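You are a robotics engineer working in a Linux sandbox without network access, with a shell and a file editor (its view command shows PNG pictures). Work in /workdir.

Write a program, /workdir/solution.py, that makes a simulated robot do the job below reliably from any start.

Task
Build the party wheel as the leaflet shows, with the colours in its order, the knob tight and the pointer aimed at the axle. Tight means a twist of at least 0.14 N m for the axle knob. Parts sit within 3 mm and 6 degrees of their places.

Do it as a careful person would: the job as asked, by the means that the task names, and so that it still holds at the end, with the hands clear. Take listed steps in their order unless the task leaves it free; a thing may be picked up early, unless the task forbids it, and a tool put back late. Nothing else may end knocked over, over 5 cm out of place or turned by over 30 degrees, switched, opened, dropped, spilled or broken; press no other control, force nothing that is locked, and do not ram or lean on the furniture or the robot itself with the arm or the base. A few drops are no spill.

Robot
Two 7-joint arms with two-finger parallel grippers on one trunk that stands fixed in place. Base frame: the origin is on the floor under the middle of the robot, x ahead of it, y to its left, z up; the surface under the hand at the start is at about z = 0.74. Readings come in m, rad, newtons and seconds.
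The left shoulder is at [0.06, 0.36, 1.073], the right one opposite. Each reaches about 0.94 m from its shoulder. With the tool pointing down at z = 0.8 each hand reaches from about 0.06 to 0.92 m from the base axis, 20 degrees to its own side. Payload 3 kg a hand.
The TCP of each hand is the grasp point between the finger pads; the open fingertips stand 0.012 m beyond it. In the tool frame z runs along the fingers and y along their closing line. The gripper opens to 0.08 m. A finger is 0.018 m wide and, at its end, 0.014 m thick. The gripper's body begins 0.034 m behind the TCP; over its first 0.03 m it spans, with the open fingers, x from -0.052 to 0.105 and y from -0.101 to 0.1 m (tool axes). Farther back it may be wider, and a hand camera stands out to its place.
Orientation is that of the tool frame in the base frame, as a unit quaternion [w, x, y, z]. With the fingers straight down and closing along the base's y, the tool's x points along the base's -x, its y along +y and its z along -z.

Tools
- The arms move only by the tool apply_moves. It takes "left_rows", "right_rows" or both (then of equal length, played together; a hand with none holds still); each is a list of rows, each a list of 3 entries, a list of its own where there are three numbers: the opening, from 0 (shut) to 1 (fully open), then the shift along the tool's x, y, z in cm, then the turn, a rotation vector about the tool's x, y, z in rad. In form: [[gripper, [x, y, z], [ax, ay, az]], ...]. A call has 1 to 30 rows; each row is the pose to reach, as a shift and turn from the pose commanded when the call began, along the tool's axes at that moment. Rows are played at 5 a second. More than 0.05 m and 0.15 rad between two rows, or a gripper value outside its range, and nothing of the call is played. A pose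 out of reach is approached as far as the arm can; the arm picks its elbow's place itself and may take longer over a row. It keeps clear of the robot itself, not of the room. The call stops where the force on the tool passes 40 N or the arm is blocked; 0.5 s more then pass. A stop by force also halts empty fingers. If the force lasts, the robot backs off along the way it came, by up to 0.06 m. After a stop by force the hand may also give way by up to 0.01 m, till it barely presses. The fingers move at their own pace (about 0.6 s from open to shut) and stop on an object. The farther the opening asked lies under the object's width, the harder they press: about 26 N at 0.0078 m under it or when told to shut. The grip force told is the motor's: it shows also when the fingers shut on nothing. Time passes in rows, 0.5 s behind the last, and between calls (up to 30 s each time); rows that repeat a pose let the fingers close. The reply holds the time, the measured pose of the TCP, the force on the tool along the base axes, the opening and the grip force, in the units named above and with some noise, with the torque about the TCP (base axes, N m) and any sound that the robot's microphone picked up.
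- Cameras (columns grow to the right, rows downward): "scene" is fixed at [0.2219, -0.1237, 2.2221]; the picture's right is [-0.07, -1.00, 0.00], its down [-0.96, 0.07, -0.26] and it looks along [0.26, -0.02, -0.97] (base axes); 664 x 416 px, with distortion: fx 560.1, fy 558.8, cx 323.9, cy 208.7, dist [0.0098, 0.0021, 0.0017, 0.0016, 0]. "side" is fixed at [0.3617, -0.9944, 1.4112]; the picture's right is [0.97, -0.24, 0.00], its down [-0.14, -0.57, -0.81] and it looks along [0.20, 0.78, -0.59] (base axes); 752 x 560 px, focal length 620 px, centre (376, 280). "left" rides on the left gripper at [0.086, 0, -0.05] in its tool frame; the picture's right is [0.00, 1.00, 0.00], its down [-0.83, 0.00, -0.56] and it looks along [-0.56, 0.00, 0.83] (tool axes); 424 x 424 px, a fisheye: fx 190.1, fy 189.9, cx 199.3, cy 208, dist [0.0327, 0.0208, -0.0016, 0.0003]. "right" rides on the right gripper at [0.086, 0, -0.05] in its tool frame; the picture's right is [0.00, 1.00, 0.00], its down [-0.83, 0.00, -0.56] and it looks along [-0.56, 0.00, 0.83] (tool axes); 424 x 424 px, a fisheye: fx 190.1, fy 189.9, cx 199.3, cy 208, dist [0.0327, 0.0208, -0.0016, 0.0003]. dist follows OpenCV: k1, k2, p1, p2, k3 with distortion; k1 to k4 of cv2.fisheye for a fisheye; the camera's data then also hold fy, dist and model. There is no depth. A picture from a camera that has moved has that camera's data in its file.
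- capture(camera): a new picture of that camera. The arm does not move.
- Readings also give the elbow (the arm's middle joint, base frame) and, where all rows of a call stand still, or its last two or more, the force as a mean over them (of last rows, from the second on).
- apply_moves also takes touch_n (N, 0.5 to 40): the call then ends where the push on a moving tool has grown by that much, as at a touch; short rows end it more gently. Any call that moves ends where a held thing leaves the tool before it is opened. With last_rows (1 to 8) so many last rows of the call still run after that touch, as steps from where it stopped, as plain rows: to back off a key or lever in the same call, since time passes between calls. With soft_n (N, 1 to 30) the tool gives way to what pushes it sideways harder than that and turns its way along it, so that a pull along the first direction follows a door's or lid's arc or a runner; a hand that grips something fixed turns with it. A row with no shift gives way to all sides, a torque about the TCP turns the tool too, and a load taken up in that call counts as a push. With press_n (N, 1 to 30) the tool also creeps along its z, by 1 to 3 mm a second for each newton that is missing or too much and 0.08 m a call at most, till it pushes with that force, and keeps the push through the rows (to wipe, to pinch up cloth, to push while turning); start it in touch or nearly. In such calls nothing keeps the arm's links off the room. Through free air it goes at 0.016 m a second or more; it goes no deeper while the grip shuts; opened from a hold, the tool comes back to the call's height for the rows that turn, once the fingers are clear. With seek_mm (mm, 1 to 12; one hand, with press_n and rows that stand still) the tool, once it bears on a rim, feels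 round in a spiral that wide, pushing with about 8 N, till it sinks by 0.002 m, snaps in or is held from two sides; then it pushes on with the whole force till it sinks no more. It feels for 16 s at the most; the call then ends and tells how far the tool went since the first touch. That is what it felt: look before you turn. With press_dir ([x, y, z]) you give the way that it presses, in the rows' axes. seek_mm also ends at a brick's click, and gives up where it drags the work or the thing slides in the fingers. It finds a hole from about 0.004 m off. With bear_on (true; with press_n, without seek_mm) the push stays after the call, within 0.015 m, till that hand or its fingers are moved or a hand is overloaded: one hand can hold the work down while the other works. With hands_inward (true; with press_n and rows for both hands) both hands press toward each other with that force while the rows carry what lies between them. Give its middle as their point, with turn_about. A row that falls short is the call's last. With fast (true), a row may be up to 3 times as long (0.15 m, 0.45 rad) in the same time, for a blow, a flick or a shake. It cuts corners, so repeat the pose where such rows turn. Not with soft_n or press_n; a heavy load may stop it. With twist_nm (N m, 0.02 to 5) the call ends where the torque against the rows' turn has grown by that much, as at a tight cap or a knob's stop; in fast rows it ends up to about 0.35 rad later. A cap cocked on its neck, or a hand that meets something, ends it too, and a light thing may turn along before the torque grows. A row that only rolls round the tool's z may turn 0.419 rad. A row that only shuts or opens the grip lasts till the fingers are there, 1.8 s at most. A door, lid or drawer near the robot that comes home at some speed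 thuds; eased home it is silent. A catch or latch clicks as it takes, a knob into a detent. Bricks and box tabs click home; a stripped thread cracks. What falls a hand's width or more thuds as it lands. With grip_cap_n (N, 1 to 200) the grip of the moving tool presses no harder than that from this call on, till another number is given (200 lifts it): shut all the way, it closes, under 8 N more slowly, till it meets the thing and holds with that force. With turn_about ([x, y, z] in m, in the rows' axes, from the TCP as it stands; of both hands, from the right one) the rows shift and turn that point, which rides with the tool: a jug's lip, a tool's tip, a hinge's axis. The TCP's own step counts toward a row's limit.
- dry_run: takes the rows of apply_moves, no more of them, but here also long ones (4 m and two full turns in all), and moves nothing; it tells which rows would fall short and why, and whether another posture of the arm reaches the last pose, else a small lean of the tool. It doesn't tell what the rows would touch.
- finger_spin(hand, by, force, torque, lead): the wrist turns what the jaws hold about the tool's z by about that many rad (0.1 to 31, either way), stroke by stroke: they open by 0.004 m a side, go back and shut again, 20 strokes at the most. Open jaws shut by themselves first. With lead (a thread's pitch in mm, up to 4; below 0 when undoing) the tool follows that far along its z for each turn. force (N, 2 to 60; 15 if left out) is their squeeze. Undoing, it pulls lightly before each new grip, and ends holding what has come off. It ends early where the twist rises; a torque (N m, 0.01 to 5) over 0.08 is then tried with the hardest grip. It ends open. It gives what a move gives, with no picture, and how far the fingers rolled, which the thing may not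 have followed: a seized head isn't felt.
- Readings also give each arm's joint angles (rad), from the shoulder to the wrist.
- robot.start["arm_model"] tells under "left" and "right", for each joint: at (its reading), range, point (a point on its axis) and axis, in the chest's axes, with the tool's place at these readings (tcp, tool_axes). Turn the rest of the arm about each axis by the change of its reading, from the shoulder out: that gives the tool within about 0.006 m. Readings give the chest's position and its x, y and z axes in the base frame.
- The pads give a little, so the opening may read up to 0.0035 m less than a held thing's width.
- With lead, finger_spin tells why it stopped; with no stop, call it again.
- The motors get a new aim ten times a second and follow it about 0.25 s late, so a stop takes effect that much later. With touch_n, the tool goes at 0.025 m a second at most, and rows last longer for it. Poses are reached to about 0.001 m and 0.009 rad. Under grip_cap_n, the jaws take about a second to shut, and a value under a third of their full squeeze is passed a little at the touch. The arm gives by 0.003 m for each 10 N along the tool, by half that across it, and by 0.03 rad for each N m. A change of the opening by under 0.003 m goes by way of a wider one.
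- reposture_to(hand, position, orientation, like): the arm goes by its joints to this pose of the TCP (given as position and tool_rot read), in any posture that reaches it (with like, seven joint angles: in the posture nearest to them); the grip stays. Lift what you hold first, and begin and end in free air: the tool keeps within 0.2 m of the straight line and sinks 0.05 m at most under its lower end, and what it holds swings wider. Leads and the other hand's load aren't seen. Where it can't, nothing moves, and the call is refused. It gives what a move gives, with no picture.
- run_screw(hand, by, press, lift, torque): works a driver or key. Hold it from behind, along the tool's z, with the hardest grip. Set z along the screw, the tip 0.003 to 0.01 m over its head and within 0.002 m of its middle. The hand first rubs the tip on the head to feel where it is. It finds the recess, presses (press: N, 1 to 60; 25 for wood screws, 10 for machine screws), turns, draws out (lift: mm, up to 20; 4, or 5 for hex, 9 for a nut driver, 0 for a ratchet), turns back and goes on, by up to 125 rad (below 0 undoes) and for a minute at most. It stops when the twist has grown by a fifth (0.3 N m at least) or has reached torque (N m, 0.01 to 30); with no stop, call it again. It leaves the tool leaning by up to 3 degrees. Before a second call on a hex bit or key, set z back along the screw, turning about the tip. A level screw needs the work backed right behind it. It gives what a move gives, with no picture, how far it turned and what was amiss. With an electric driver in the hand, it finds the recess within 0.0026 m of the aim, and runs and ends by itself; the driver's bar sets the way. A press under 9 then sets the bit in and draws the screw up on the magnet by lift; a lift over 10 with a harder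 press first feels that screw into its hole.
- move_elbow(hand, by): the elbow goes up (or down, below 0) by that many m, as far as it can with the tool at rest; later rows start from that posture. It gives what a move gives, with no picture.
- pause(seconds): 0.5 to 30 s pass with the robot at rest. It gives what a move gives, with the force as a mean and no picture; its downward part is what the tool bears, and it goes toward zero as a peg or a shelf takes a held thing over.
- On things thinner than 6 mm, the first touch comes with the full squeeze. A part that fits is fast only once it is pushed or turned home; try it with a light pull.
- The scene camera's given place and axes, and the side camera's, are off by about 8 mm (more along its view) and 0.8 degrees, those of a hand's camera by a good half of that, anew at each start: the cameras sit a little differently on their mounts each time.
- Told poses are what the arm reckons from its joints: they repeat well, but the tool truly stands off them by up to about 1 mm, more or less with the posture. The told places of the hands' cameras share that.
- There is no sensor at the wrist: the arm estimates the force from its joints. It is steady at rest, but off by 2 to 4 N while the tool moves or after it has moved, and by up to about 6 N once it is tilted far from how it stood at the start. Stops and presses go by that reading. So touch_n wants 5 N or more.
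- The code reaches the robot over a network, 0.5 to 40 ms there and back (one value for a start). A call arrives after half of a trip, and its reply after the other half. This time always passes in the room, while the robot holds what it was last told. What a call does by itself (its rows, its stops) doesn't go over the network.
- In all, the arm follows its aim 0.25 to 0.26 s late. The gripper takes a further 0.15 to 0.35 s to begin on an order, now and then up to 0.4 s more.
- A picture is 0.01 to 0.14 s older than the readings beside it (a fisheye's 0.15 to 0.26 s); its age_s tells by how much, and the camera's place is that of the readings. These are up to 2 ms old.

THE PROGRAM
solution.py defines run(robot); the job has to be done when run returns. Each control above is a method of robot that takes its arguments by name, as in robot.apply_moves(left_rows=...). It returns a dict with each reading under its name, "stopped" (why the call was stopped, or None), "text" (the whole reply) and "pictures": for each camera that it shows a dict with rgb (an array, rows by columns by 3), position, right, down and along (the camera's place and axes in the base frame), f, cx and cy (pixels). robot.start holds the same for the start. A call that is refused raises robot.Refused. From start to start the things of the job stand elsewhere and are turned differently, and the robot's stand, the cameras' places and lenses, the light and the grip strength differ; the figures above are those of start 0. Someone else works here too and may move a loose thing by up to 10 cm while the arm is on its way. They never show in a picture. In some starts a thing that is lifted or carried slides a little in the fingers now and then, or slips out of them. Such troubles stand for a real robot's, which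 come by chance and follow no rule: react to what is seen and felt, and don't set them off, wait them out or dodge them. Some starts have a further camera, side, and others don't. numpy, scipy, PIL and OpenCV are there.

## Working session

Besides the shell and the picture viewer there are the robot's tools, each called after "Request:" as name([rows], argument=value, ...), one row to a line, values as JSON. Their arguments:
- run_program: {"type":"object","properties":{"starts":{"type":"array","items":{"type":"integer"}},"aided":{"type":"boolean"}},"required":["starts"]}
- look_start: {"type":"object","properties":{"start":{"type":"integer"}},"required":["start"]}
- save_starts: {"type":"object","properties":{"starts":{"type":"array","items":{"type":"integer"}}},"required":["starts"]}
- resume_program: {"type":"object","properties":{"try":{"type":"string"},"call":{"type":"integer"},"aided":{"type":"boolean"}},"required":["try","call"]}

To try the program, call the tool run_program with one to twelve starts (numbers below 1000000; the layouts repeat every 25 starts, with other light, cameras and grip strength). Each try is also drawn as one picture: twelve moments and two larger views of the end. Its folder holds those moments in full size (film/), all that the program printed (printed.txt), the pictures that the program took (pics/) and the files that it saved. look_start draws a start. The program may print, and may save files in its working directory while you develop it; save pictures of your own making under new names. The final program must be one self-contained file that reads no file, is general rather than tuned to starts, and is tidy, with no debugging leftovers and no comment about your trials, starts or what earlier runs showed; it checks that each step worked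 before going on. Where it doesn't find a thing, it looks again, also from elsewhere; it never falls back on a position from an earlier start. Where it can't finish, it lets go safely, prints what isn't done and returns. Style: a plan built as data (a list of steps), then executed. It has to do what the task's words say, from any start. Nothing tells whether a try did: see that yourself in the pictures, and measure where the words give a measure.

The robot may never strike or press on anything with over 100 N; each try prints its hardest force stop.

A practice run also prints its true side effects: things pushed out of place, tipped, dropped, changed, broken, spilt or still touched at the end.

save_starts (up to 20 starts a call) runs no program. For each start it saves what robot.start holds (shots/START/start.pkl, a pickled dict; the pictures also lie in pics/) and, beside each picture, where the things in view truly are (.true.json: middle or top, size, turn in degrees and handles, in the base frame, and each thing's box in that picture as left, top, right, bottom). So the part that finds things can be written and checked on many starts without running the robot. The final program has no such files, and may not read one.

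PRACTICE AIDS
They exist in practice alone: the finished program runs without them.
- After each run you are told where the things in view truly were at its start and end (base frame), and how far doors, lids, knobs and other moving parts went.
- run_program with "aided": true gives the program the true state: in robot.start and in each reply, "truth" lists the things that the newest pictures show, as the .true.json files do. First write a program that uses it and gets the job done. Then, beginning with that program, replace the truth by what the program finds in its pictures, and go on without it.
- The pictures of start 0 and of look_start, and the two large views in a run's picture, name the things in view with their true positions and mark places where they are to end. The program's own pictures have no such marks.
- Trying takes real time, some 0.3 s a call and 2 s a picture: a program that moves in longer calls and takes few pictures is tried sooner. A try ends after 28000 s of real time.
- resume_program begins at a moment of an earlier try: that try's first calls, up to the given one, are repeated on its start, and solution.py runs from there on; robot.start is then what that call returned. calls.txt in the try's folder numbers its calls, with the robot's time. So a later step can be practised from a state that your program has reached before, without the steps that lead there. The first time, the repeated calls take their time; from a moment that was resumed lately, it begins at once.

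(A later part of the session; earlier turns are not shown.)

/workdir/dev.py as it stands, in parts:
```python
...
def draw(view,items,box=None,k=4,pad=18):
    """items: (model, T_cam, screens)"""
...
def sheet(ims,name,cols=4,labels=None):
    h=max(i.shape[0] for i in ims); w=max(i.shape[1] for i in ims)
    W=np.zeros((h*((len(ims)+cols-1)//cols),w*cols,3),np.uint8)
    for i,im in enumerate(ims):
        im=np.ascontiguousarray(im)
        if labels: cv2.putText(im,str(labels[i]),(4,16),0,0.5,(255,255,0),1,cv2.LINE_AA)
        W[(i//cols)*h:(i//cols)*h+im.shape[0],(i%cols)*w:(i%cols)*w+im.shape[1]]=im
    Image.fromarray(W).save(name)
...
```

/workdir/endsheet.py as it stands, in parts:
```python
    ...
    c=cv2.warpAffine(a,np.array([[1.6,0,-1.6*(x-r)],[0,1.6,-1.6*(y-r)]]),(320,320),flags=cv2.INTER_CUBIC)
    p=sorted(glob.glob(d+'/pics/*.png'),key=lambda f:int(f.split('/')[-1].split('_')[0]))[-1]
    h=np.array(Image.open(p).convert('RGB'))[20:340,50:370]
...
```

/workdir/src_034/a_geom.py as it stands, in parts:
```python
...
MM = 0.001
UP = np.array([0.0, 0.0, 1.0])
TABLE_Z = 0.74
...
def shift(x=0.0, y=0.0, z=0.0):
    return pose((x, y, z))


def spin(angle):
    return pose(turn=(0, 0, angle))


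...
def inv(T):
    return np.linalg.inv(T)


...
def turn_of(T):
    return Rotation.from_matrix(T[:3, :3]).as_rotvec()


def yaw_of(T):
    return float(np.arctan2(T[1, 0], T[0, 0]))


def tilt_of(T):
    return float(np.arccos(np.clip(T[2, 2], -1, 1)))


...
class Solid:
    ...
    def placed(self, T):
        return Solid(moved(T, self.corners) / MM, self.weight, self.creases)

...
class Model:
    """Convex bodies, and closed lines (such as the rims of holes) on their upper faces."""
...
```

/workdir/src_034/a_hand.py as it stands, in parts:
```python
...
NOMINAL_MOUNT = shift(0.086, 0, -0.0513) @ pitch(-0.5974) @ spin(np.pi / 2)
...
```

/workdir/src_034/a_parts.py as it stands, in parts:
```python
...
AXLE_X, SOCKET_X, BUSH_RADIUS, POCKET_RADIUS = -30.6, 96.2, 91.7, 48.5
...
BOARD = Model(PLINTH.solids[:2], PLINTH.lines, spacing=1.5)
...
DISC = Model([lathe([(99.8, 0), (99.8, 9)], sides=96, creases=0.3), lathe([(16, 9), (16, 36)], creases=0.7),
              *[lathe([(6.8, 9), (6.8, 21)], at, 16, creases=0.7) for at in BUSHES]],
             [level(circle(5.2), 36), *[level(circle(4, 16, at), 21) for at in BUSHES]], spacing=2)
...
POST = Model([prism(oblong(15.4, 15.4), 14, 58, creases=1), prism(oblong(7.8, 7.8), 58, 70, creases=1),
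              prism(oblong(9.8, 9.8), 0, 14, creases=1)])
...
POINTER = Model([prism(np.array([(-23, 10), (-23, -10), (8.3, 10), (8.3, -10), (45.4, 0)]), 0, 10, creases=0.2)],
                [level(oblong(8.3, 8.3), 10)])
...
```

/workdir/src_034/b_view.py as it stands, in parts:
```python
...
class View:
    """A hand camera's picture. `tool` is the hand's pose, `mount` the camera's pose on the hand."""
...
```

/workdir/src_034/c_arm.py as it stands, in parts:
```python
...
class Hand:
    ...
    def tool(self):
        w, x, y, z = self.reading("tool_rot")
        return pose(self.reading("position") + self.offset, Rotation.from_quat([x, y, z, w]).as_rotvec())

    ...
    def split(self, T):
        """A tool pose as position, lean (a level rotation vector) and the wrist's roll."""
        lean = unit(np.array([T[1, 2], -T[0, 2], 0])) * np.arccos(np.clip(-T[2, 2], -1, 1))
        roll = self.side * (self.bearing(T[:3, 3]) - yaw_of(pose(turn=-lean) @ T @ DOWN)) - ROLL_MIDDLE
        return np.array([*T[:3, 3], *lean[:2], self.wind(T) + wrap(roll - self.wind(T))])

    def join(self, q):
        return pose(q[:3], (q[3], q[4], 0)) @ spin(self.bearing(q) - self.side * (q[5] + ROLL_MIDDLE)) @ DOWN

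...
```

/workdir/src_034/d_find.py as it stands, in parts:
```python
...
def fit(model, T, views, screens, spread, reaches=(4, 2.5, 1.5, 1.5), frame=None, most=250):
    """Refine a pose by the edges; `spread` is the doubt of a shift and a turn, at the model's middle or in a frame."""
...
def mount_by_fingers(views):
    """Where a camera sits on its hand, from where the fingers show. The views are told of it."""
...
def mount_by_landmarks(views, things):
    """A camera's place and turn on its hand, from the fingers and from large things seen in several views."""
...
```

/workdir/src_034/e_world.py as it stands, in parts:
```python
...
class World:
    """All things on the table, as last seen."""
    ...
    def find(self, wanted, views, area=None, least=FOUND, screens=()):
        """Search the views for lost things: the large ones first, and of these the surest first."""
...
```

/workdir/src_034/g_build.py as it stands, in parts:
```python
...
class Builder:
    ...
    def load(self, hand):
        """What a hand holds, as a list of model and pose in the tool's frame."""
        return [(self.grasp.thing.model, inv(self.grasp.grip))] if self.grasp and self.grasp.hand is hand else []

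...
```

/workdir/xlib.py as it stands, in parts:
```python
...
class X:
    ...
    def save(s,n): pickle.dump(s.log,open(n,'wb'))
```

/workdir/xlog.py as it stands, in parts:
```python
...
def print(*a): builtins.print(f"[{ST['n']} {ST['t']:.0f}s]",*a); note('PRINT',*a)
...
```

View /workdir/v/a.png

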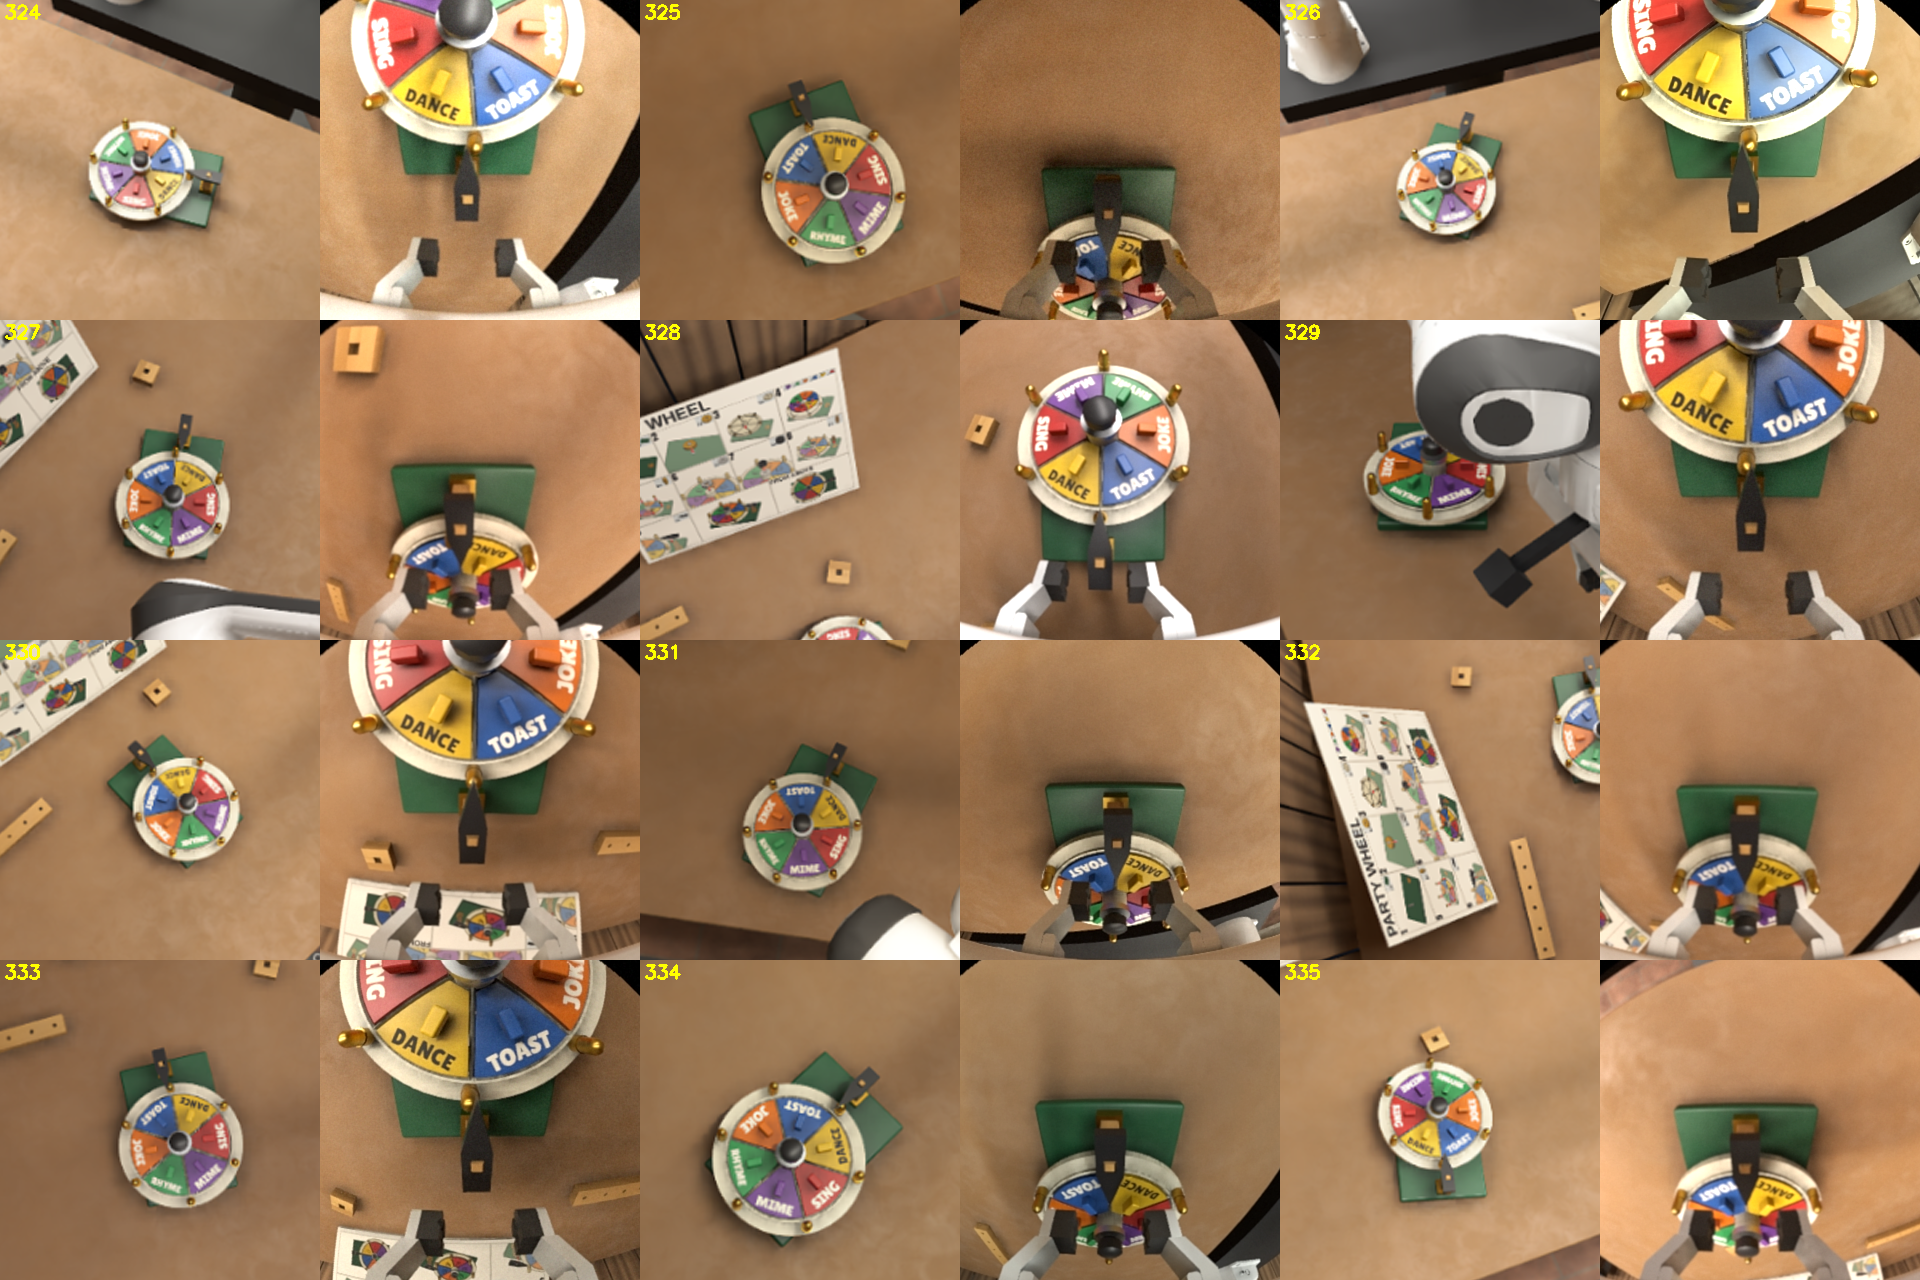

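View /workdir/runs/035_start324/film.png

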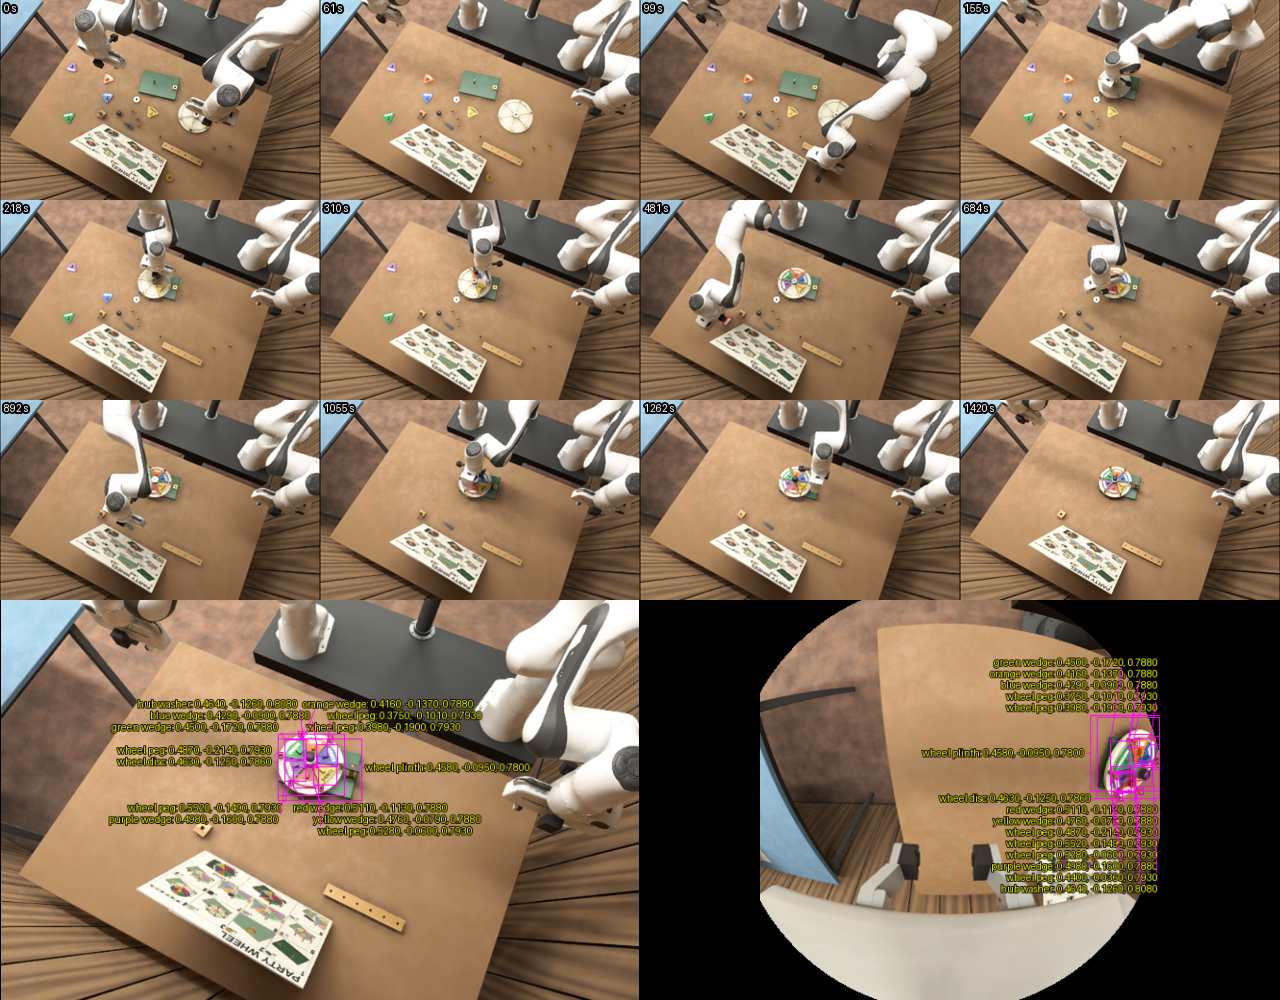

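```bash
cd /workdir && cat > m1.py <<'E'
import dev,sys,json
from dev import *
END={312:(552,-59,-89),313:(497,-26,-28),314:(453,25,126),315:(558,-77,-85),316:(537,-184,-25),317:(583,-35,-129),318:(486,-234,-140),319:(440,-127,-148),320:(478,-223,-31),321:(592,-24,98),322:(572,-116,-149),323:(606,-205,-89),
324:(458,-95,101),325:(427,-97,3),326:(435,-175,146),327:(576,49,-67),328:(560,-114,78),329:(510,-116,63),330:(616,-60,-1),331:(428,-146,-18),332:(562,-116,-94),333:(553,-114,-3),334:(523,-97,-84),335:(484,-145,164)}
def pic(f):
    p=json.load(open(f[:-4]+'.json')); p['rgb']=np.array(Image.open(f).convert('RGB')); return p
for s in map(int,sys.argv[1:]):
    d=glob.glob(f'runs/03[45]_start{s}')[0]
    F=sorted([f for f in glob.glob(d+'/pics/*.png') if int(f.split('/')[-1].split('_')[0])>0],key=lambda f:int(f.split('/')[-1].split('_')[0]))
    cam=F[-1].split('_')[-1][:-4]
    V=[View(pic(f),0.08,NOMINAL_MOUNT) for f in F[:10] if f.endswith(cam+'.png')]
    O=[View(pic(f),0.08,NOMINAL_MOUNT) for f in F[:10] if not f.endswith(cam+'.png')]
    mount_by_fingers(V); mount_by_fingers(O); W=World(); W.table=np.array([[.29,-.8],[1.1,.6]]); L=[W['plinth'],W['disc']]; W.find(L,V+O)
    M=mount_by_landmarks(V,L); del V,O
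    v=View(pic(F[-1]),0.034,M); x,y,a=END[s]
    P=shift(x*MM,y*MM,TABLE_Z)@spin(np.radians(a)); D=P@shift(AXLE_X*MM,0,28*MM); seat=shift(SOCKET_X*MM,0,75.5*MM)@spin(np.pi)
    hid=[(POINTER,P@seat),(POST,P@shift(SOCKET_X*MM,0,18*MM))]
    whole=Model(BOARD.solids+[q.placed(inv(P)@D) for q in DISC.solids[:1]],BOARD.lines,1.5)
    P,su=fit(whole,P,[v],hid,(2*MM,2*MM,0,0,0,0.015),(4,3,2,1.5),most=600)
    out=[]
    for dz in (0,4):
        T,sp=fit(POINTER,shift(z=dz*MM)@P@seat,[v],[],(3*MM,3*MM,4*MM,0.03,0.03,0.1),(6,4,3,2,1.5,1.5))
        E=inv(P@seat)@T; out.append('%s mm yaw %.1f tilt %.1f sup %.2f'%((1000*E[:3,3]).round(1),np.degrees(yaw_of(E)),np.degrees(tilt_of(E)),sp[0]))
    print(s,cam,'board %.2f'%su[0],' | '.join(out),flush=True)
E
export OMP_NUM_THREADS=1; timeout 400 python m1.py 312 313 314 315 316 317 318 319 320 321 322 323 > m1a.txt 2>&1 & timeout 400 python m1.py 324 325 326 327 328 329 330 331 332 333 334 335 > m1b.txt 2>&1; wait; cat m1a.txt m1b.txt
python - <<'E'
import glob,numpy as np
from PIL import Image
def last(d,k): return sorted(glob.glob(d+'/pics/*.png'),key=lambda f:int(f.split('/')[-1].split('_')[0]))[-k:]
top=[np.array(Image.open(f).convert('RGB')) for f in last('runs/035_start328',3)]
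top.append(np.array(Image.open(sorted(glob.glob('runs/035_start328/film/*.png'))[-1]).convert('RGB').resize((678,424))))
F=sorted(glob.glob('runs/035_start325/film/*.png')); print(F[:5],last('runs/035_start328',3))
bot=[np.array(Image.open(f).convert('RGB').resize((650,406))) for f in F[1:4]]
Image.fromarray(np.vstack([np.hstack(top),np.hstack(bot)])).save('v/a.png')
E
sed -n 23,45p runs/035_start325/calls.txt | tr '\n' ';'
```

```text
312 right board 0.55 [-0.4 -0.3  0.6] mm yaw -0.1 tilt 0.4 sup 0.58 | [-0.5 -0.3  0.7] mm yaw -0.1 tilt 0.4 sup 0.58
313 right board 0.60 [-0.3 -0.1  0.5] mm yaw -0.2 tilt 0.5 sup 0.59 | [-0.1 -0.1  0.8] mm yaw -0.2 tilt 0.3 sup 0.59
314 right board 0.56 [-1.1  0.1 -0.3] mm yaw -0.6 tilt 1.0 sup 0.52 | [-0.9  0.1 -0.1] mm yaw -0.6 tilt 0.9 sup 0.52
315 right board 0.56 [0.1 0.  0.3] mm yaw 0.2 tilt 0.3 sup 0.62 | [0.  0.  0.5] mm yaw 0.2 tilt 0.3 sup 0.61
316 right board 0.60 [-0.8 -0.3 -0.4] mm yaw 0.2 tilt 1.2 sup 0.62 | [-0.7 -0.3 -0.2] mm yaw 0.2 tilt 1.0 sup 0.62
317 right board 0.56 [-0.8 -0.4  1.3] mm yaw 0.1 tilt 0.2 sup 0.59 | [-0.9 -0.4  1.5] mm yaw 0.1 tilt 0.3 sup 0.59
318 right board 0.57 [ 0.2  0.1 -1. ] mm yaw -0.0 tilt 0.2 sup 0.57 | [ 0.1  0.1 -0.8] mm yaw -0.1 tilt 0.2 sup 0.56
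319 right board 0.62 [-0.4  0.3  0.9] mm yaw 0.4 tilt 1.0 sup 0.55 | [-0.2  0.3  1.1] mm yaw 0.4 tilt 0.8 sup 0.55
320 right board 0.56 [-0.4 -0.1  0.7] mm yaw -0.2 tilt 1.4 sup 0.63 | [-0.2 -0.2  0.9] mm yaw -0.2 tilt 1.4 sup 0.63
321 right board 0.58 [-1.   0.5 -0.2] mm yaw -0.3 tilt 1.3 sup 0.56 | [-0.8  0.5  0.1] mm yaw -0.2 tilt 1.1 sup 0.56
322 right board 0.53 [-0.4  0.2  0.8] mm yaw -0.1 tilt 0.1 sup 0.56 | [-0.6  0.2  1. ] mm yaw -0.1 tilt 0.1 sup 0.56
323 right board 0.55 [-0.7  0.8  1.5] mm yaw 0.1 tilt 0.4 sup 0.59 | [-0.8  0.8  1.6] mm yaw 0.1 tilt 0.4 sup 0.59
324 right board 0.55 [-2.  -0.  -3.4] mm yaw -0.3 tilt 0.9 sup 0.52 | [-1.7 -0.  -3. ] mm yaw -0.3 tilt 0.7 sup 0.52
325 right board 0.45 [-1.7 -0.7  0.7] mm yaw 0.1 tilt 0.5 sup 0.41 | [-1.9 -0.7  1.1] mm yaw 0.1 tilt 0.7 sup 0.41
326 right board 0.64 [0.  0.  0.8] mm yaw 0.3 tilt 1.2 sup 0.62 | [0.2 0.  1. ] mm yaw 0.3 tilt 1.1 sup 0.62
327 right board 0.61 [ 0.4 -0.6 -0.2] mm yaw -0.1 tilt 0.7 sup 0.56 | [ 0.2 -0.6 -0. ] mm yaw -0.1 tilt 0.6 sup 0.56
328 right board 0.61 [-0.6 -0.1  0.6] mm yaw 0.1 tilt 0.4 sup 0.47 | [-0.5 -0.1  0.8] mm yaw 0.1 tilt 0.4 sup 0.47
329 right board 0.57 [-1.   0.6 -0.4] mm yaw 0.4 tilt 0.3 sup 0.54 | [-0.8  0.6 -0.2] mm yaw 0.5 tilt 0.5 sup 0.54
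330 right board 0.62 [-0.9 -0.5  0.2] mm yaw 0.1 tilt 0.3 sup 0.57 | [-0.7 -0.5  0.5] mm yaw 0.1 tilt 0.3 sup 0.57
331 right board 0.58 [-0.3  0.1  0.3] mm yaw -0.5 tilt 0.3 sup 0.54 | [-0.4  0.1  0.5] mm yaw -0.5 tilt 0.2 sup 0.54
332 right board 0.54 [-0.   0.   0.8] mm yaw -0.0 tilt 0.3 sup 0.60 | [-0.2  0.   1. ] mm yaw -0.0 tilt 0.5 sup 0.60
333 right board 0.56 [-0.  -0.2  0.9] mm yaw 0.3 tilt 1.0 sup 0.57 | [ 0.2 -0.2  1.1] mm yaw 0.3 tilt 0.8 sup 0.57
334 right board 0.59 [0.1 0.7 0.9] mm yaw -0.2 tilt 0.1 sup 0.58 | [-0.1  0.7  1.1] mm yaw -0.2 tilt 0.2 sup 0.58
335 right board 0.56 [-0.1  0.6 -0.2] mm yaw -0.2 tilt 0.3 sup 0.56 | [-0.3  0.6 -0. ] mm yaw -0.2 tilt 0.4 sup 0.56
['runs/035_start325/film/00_0s.png', 'runs/035_start325/film/01_24s.png', 'runs/035_start325/film/02_87s.png', 'runs/035_start325/film/03_116s.png', 'runs/035_start325/film/04_146s.png'] ['runs/035_start328/pics/489_right.png', 'runs/035_start328/pics/490_right.png', 'runs/035_start328/pics/499_right.png']
23 58.9 s dry_run;24 61.9 s apply_moves;25 62.2 s capture;26 63.7 s apply_moves;27 65.6 s apply_moves;28 67.3 s apply_moves;29 67.6 s capture;30 69.2 s apply_moves;31 72.3 s apply_moves;32 72.6 s capture;33 76.0 s apply_moves;34 76.3 s capture;35 78.2 s apply_moves;36 78.5 s capture;37 79.8 s apply_moves;38 80.8 s apply_moves;39 81.7 s apply_moves;40 87.2 s apply_moves;41 88.5 s apply_moves;42 89.8 s apply_moves;43 90.2 s capture;44 95.6 s apply_moves;45 95.7 s dry_run;
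```

View /workdir/v/a.png

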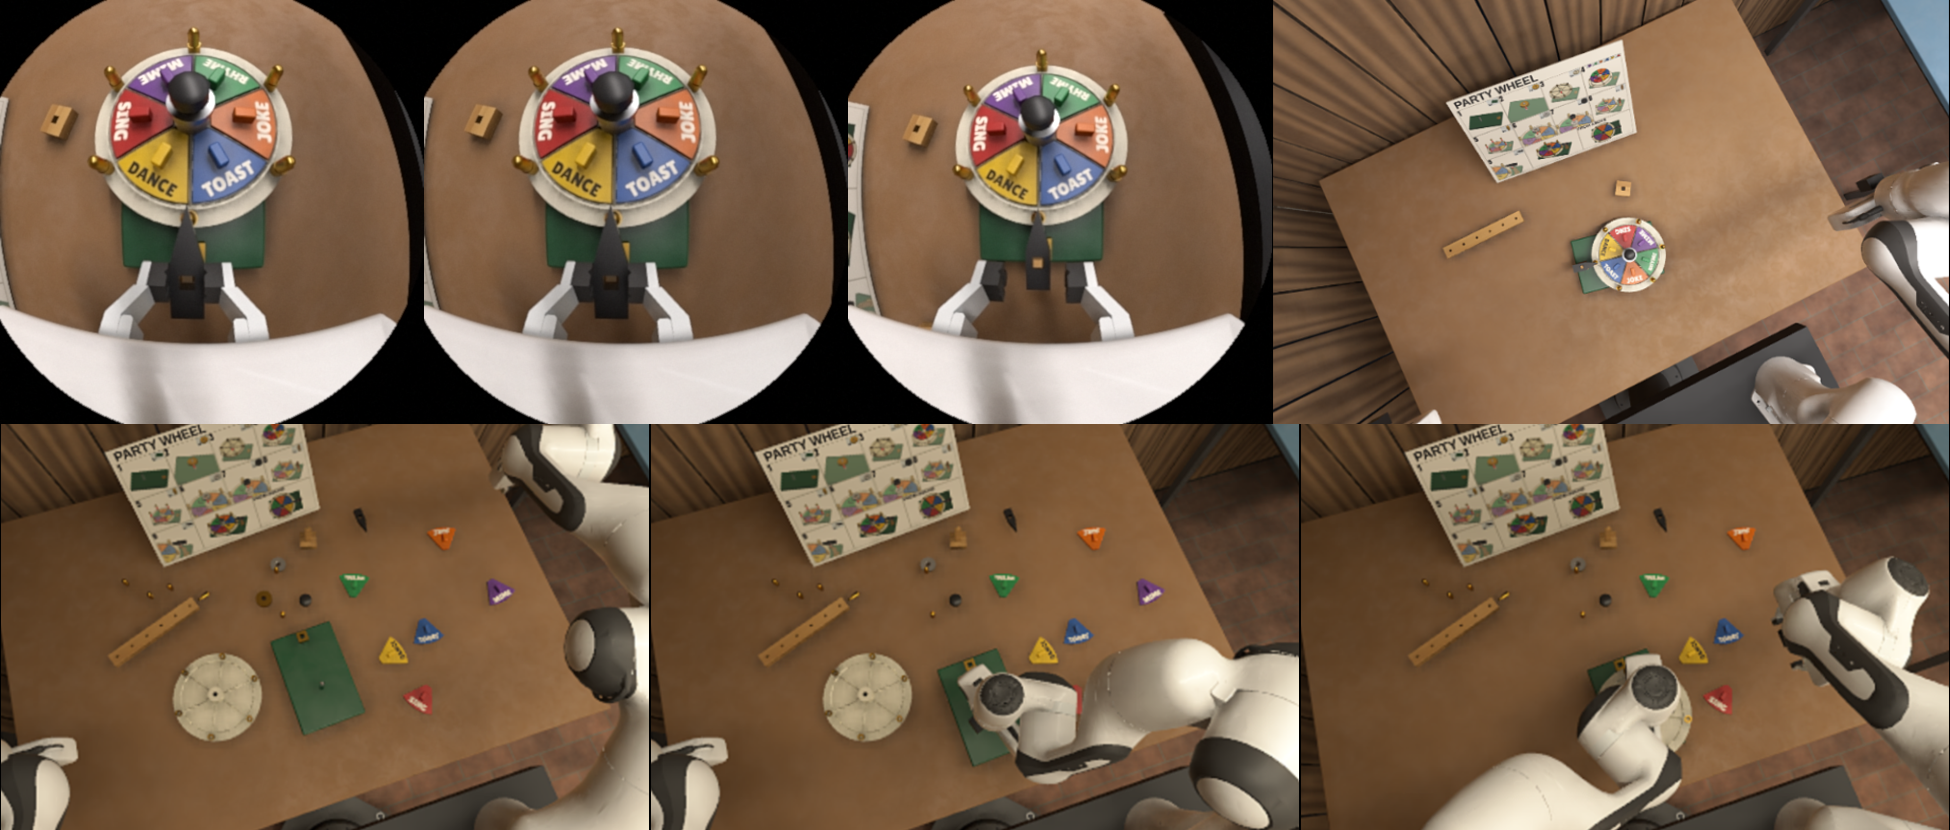

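```bash
cd /workdir && cat > m2.py <<'E'
import dev,sys,json
from dev import *
def pic(f):
    p=json.load(open(f[:-4]+'.json')); p['rgb']=np.array(Image.open(f).convert('RGB')); return p
d='runs/035_start324'
F=sorted([f for f in glob.glob(d+'/pics/*.png') if int(f.split('/')[-1].split('_')[0])>0],key=lambda f:int(f.split('/')[-1].split('_')[0]))
cam='right'
V=[View(pic(f),0.08,NOMINAL_MOUNT) for f in F[:10] if f.endswith(cam+'.png')]
O=[View(pic(f),0.08,NOMINAL_MOUNT) for f in F[:10] if not f.endswith(cam+'.png')]
mount_by_fingers(V); mount_by_fingers(O); W=World(); W.table=np.array([[.29,-.8],[1.1,.6]]); L=[W['plinth'],W['disc']]; W.find(L,V+O)
M=mount_by_landmarks(V,L); print('mount',1000*(inv(NOMINAL_MOUNT)@M)[:3,3],np.degrees(turn_of(inv(NOMINAL_MOUNT)@M)))
ims=[];lab=[]
for f in F[-12:]:
    v=View(pic(f),0.034,M); print(f[-13:],1000*(v.tool[:3,3]-TABLE_Z*UP)); ims.append(v.rgb.astype(np.uint8)); lab.append(f[-13:-4])
P=shift(458*MM,-95*MM,TABLE_Z)@spin(np.radians(101)); D=P@shift(AXLE_X*MM,0,28*MM); seat=shift(SOCKET_X*MM,0,75.5*MM)@spin(np.pi)
hid=[(POINTER,P@seat),(POST,P@shift(SOCKET_X*MM,0,18*MM))]
whole=Model(BOARD.solids+[q.placed(inv(P)@D) for q in DISC.solids[:1]],BOARD.lines,1.5)
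Q,su=fit(whole,P,[v],hid,(2*MM,2*MM,3*MM,0,0,0.015),(4,3,2,1.5),most=600); print('free z',1000*(inv(P)@Q)[:3,3])
P,su=fit(whole,P,[v],hid,(2*MM,2*MM,0,0,0,0.015),(4,3,2,1.5),most=600)
T,sp=fit(POINTER,P@seat,[v],[],(3*MM,3*MM,0,0,0,0.1),(6,4,3,2,1.5,1.5)); print('at seat height',1000*(inv(P@seat)@T)[:3,3],sp)
C=inv(v.camera)
ims=ims[-10:]+[draw(v,[(POINTER,C@P@seat,())],k=424),draw(v,[(POINTER,C@T,())],k=424)]
sheet(ims,'v/a.png',4,lab[-10:]+['seat','fit at seat height'])
E
OMP_NUM_THREADS=1 timeout 200 python m2.py
```

```text
mount [  0.193   2.094 -10.071] [ 0.203  0.635 -0.338]
/690_left.png [659.832  60.711  99.881]
/694_left.png [660.5    66.603  50.812]
/697_left.png [439.608   0.338 152.473]
/699_left.png [439.549  -4.05   87.851]
/704_left.png [440.05   -0.714 118.334]
/706_left.png [441.068  -6.175 108.372]
710_right.png [ 769.631 -143.158   64.239]
716_right.png [ 771.23  -144.594   15.497]
719_right.png [440.233  -0.42  121.604]
722_right.png [440.122  -0.143 109.22 ]
723_right.png [440.105  -0.149 109.215]
731_right.png [439.143   0.694 140.796]
free z [ 2.35   1.027 -2.589]
at seat height [ 0.872 -0.328  0.   ] [0.505]
```

View /workdir/v/a.png

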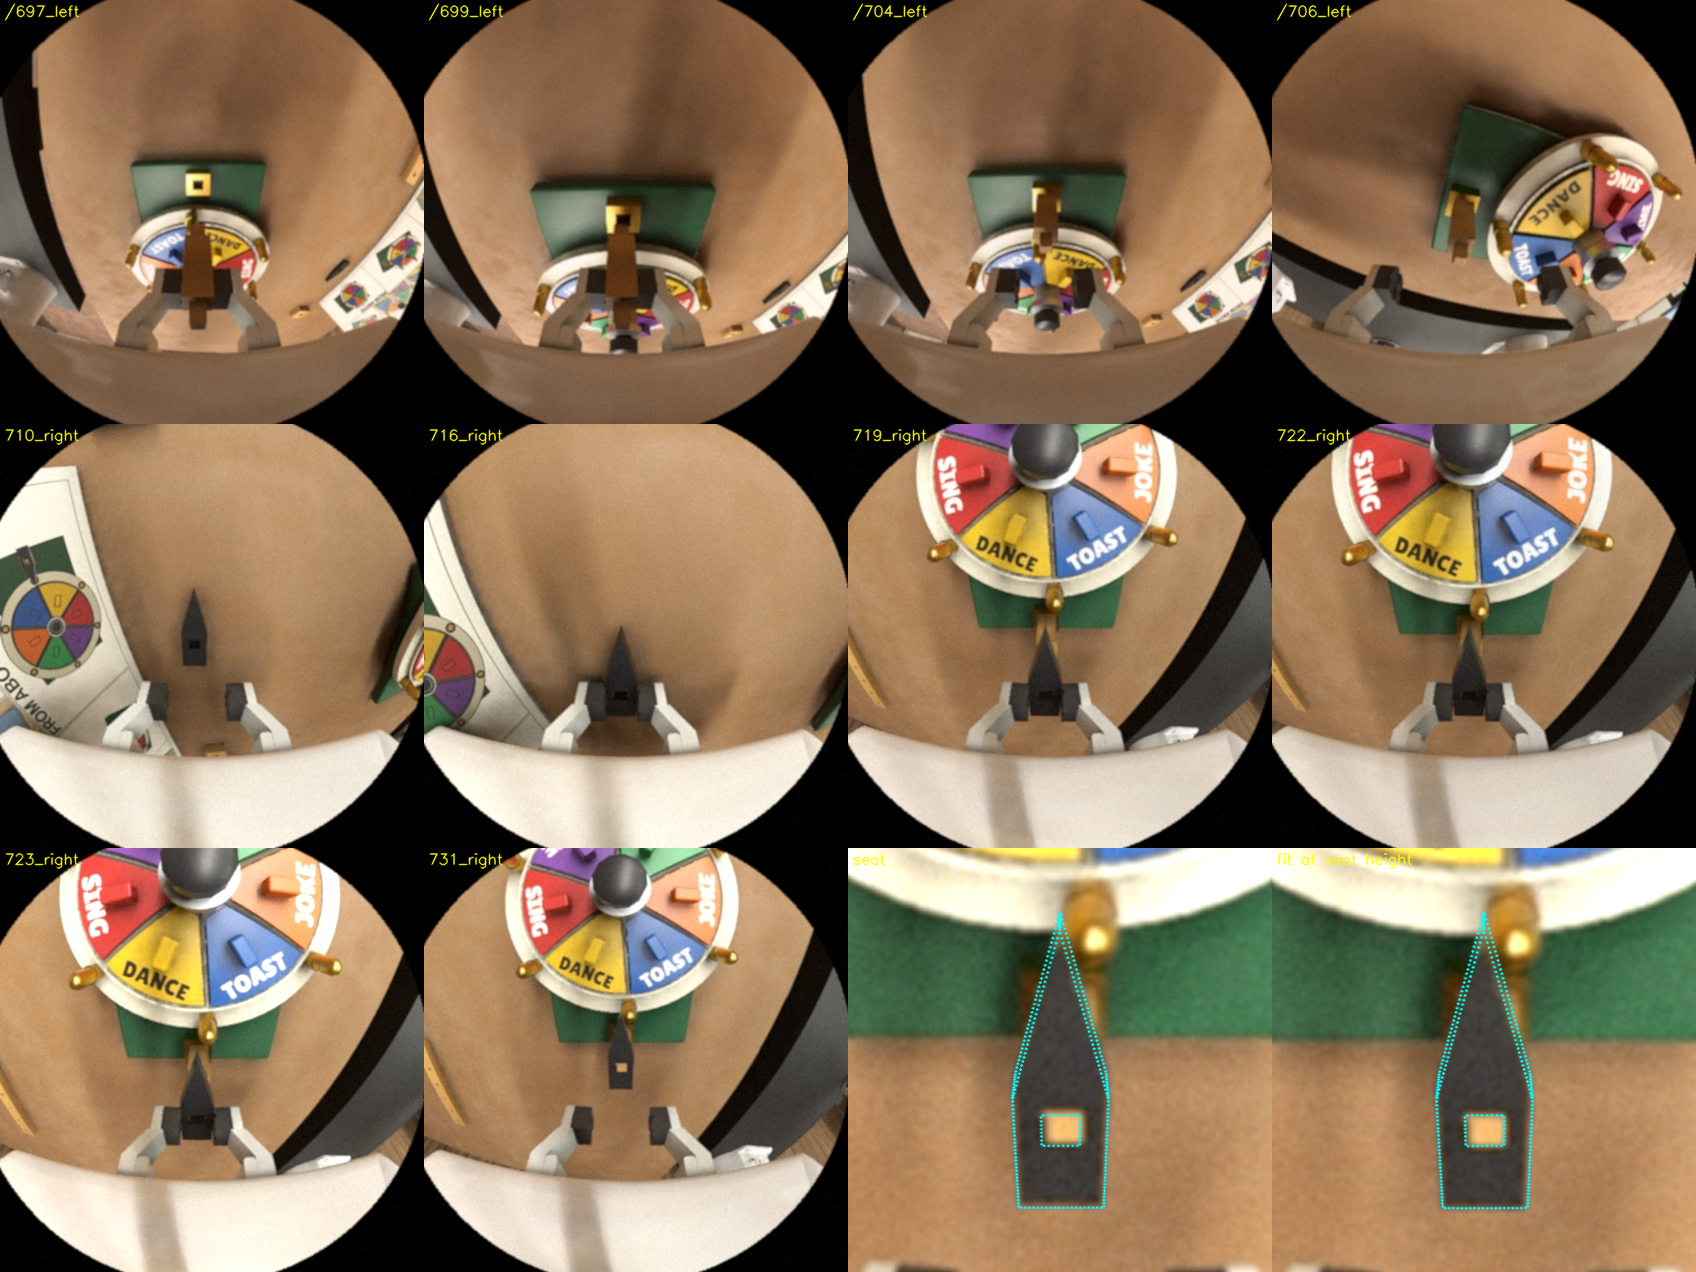

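```bash
cd /workdir && cmp solution.py runs/035_start335/solution.py && cmp solution.py runs/034_start312/solution.py && echo same; grep -nE "open\(|pickle|truth|\.load\(\"|imwrite|\.save\(|TODO|debug" solution.py; grep -n "print(" solution.py; python lint.py; grep -c "slipped out" runs/03[45]_start*/printed.txt | grep -v ":0"
```

```text
same
2016:                print(f"{step.title}: {trouble}")
2057:        print("The party wheel is built.")
2059:        print(f"Stopped: {trouble}. Not done: {'; '.join(remaining)}.")
2064:            print(f"While clearing the hands: {trouble}")
unused ['numpy', '__getitem__']
undefined set()
runs/034_start316/printed.txt:1
runs/034_start319/printed.txt:3
runs/034_start321/printed.txt:1
runs/034_start322/printed.txt:1
runs/034_start323/printed.txt:5
runs/035_start324/printed.txt:2
runs/035_start329/printed.txt:3
runs/035_start335/printed.txt:1
```

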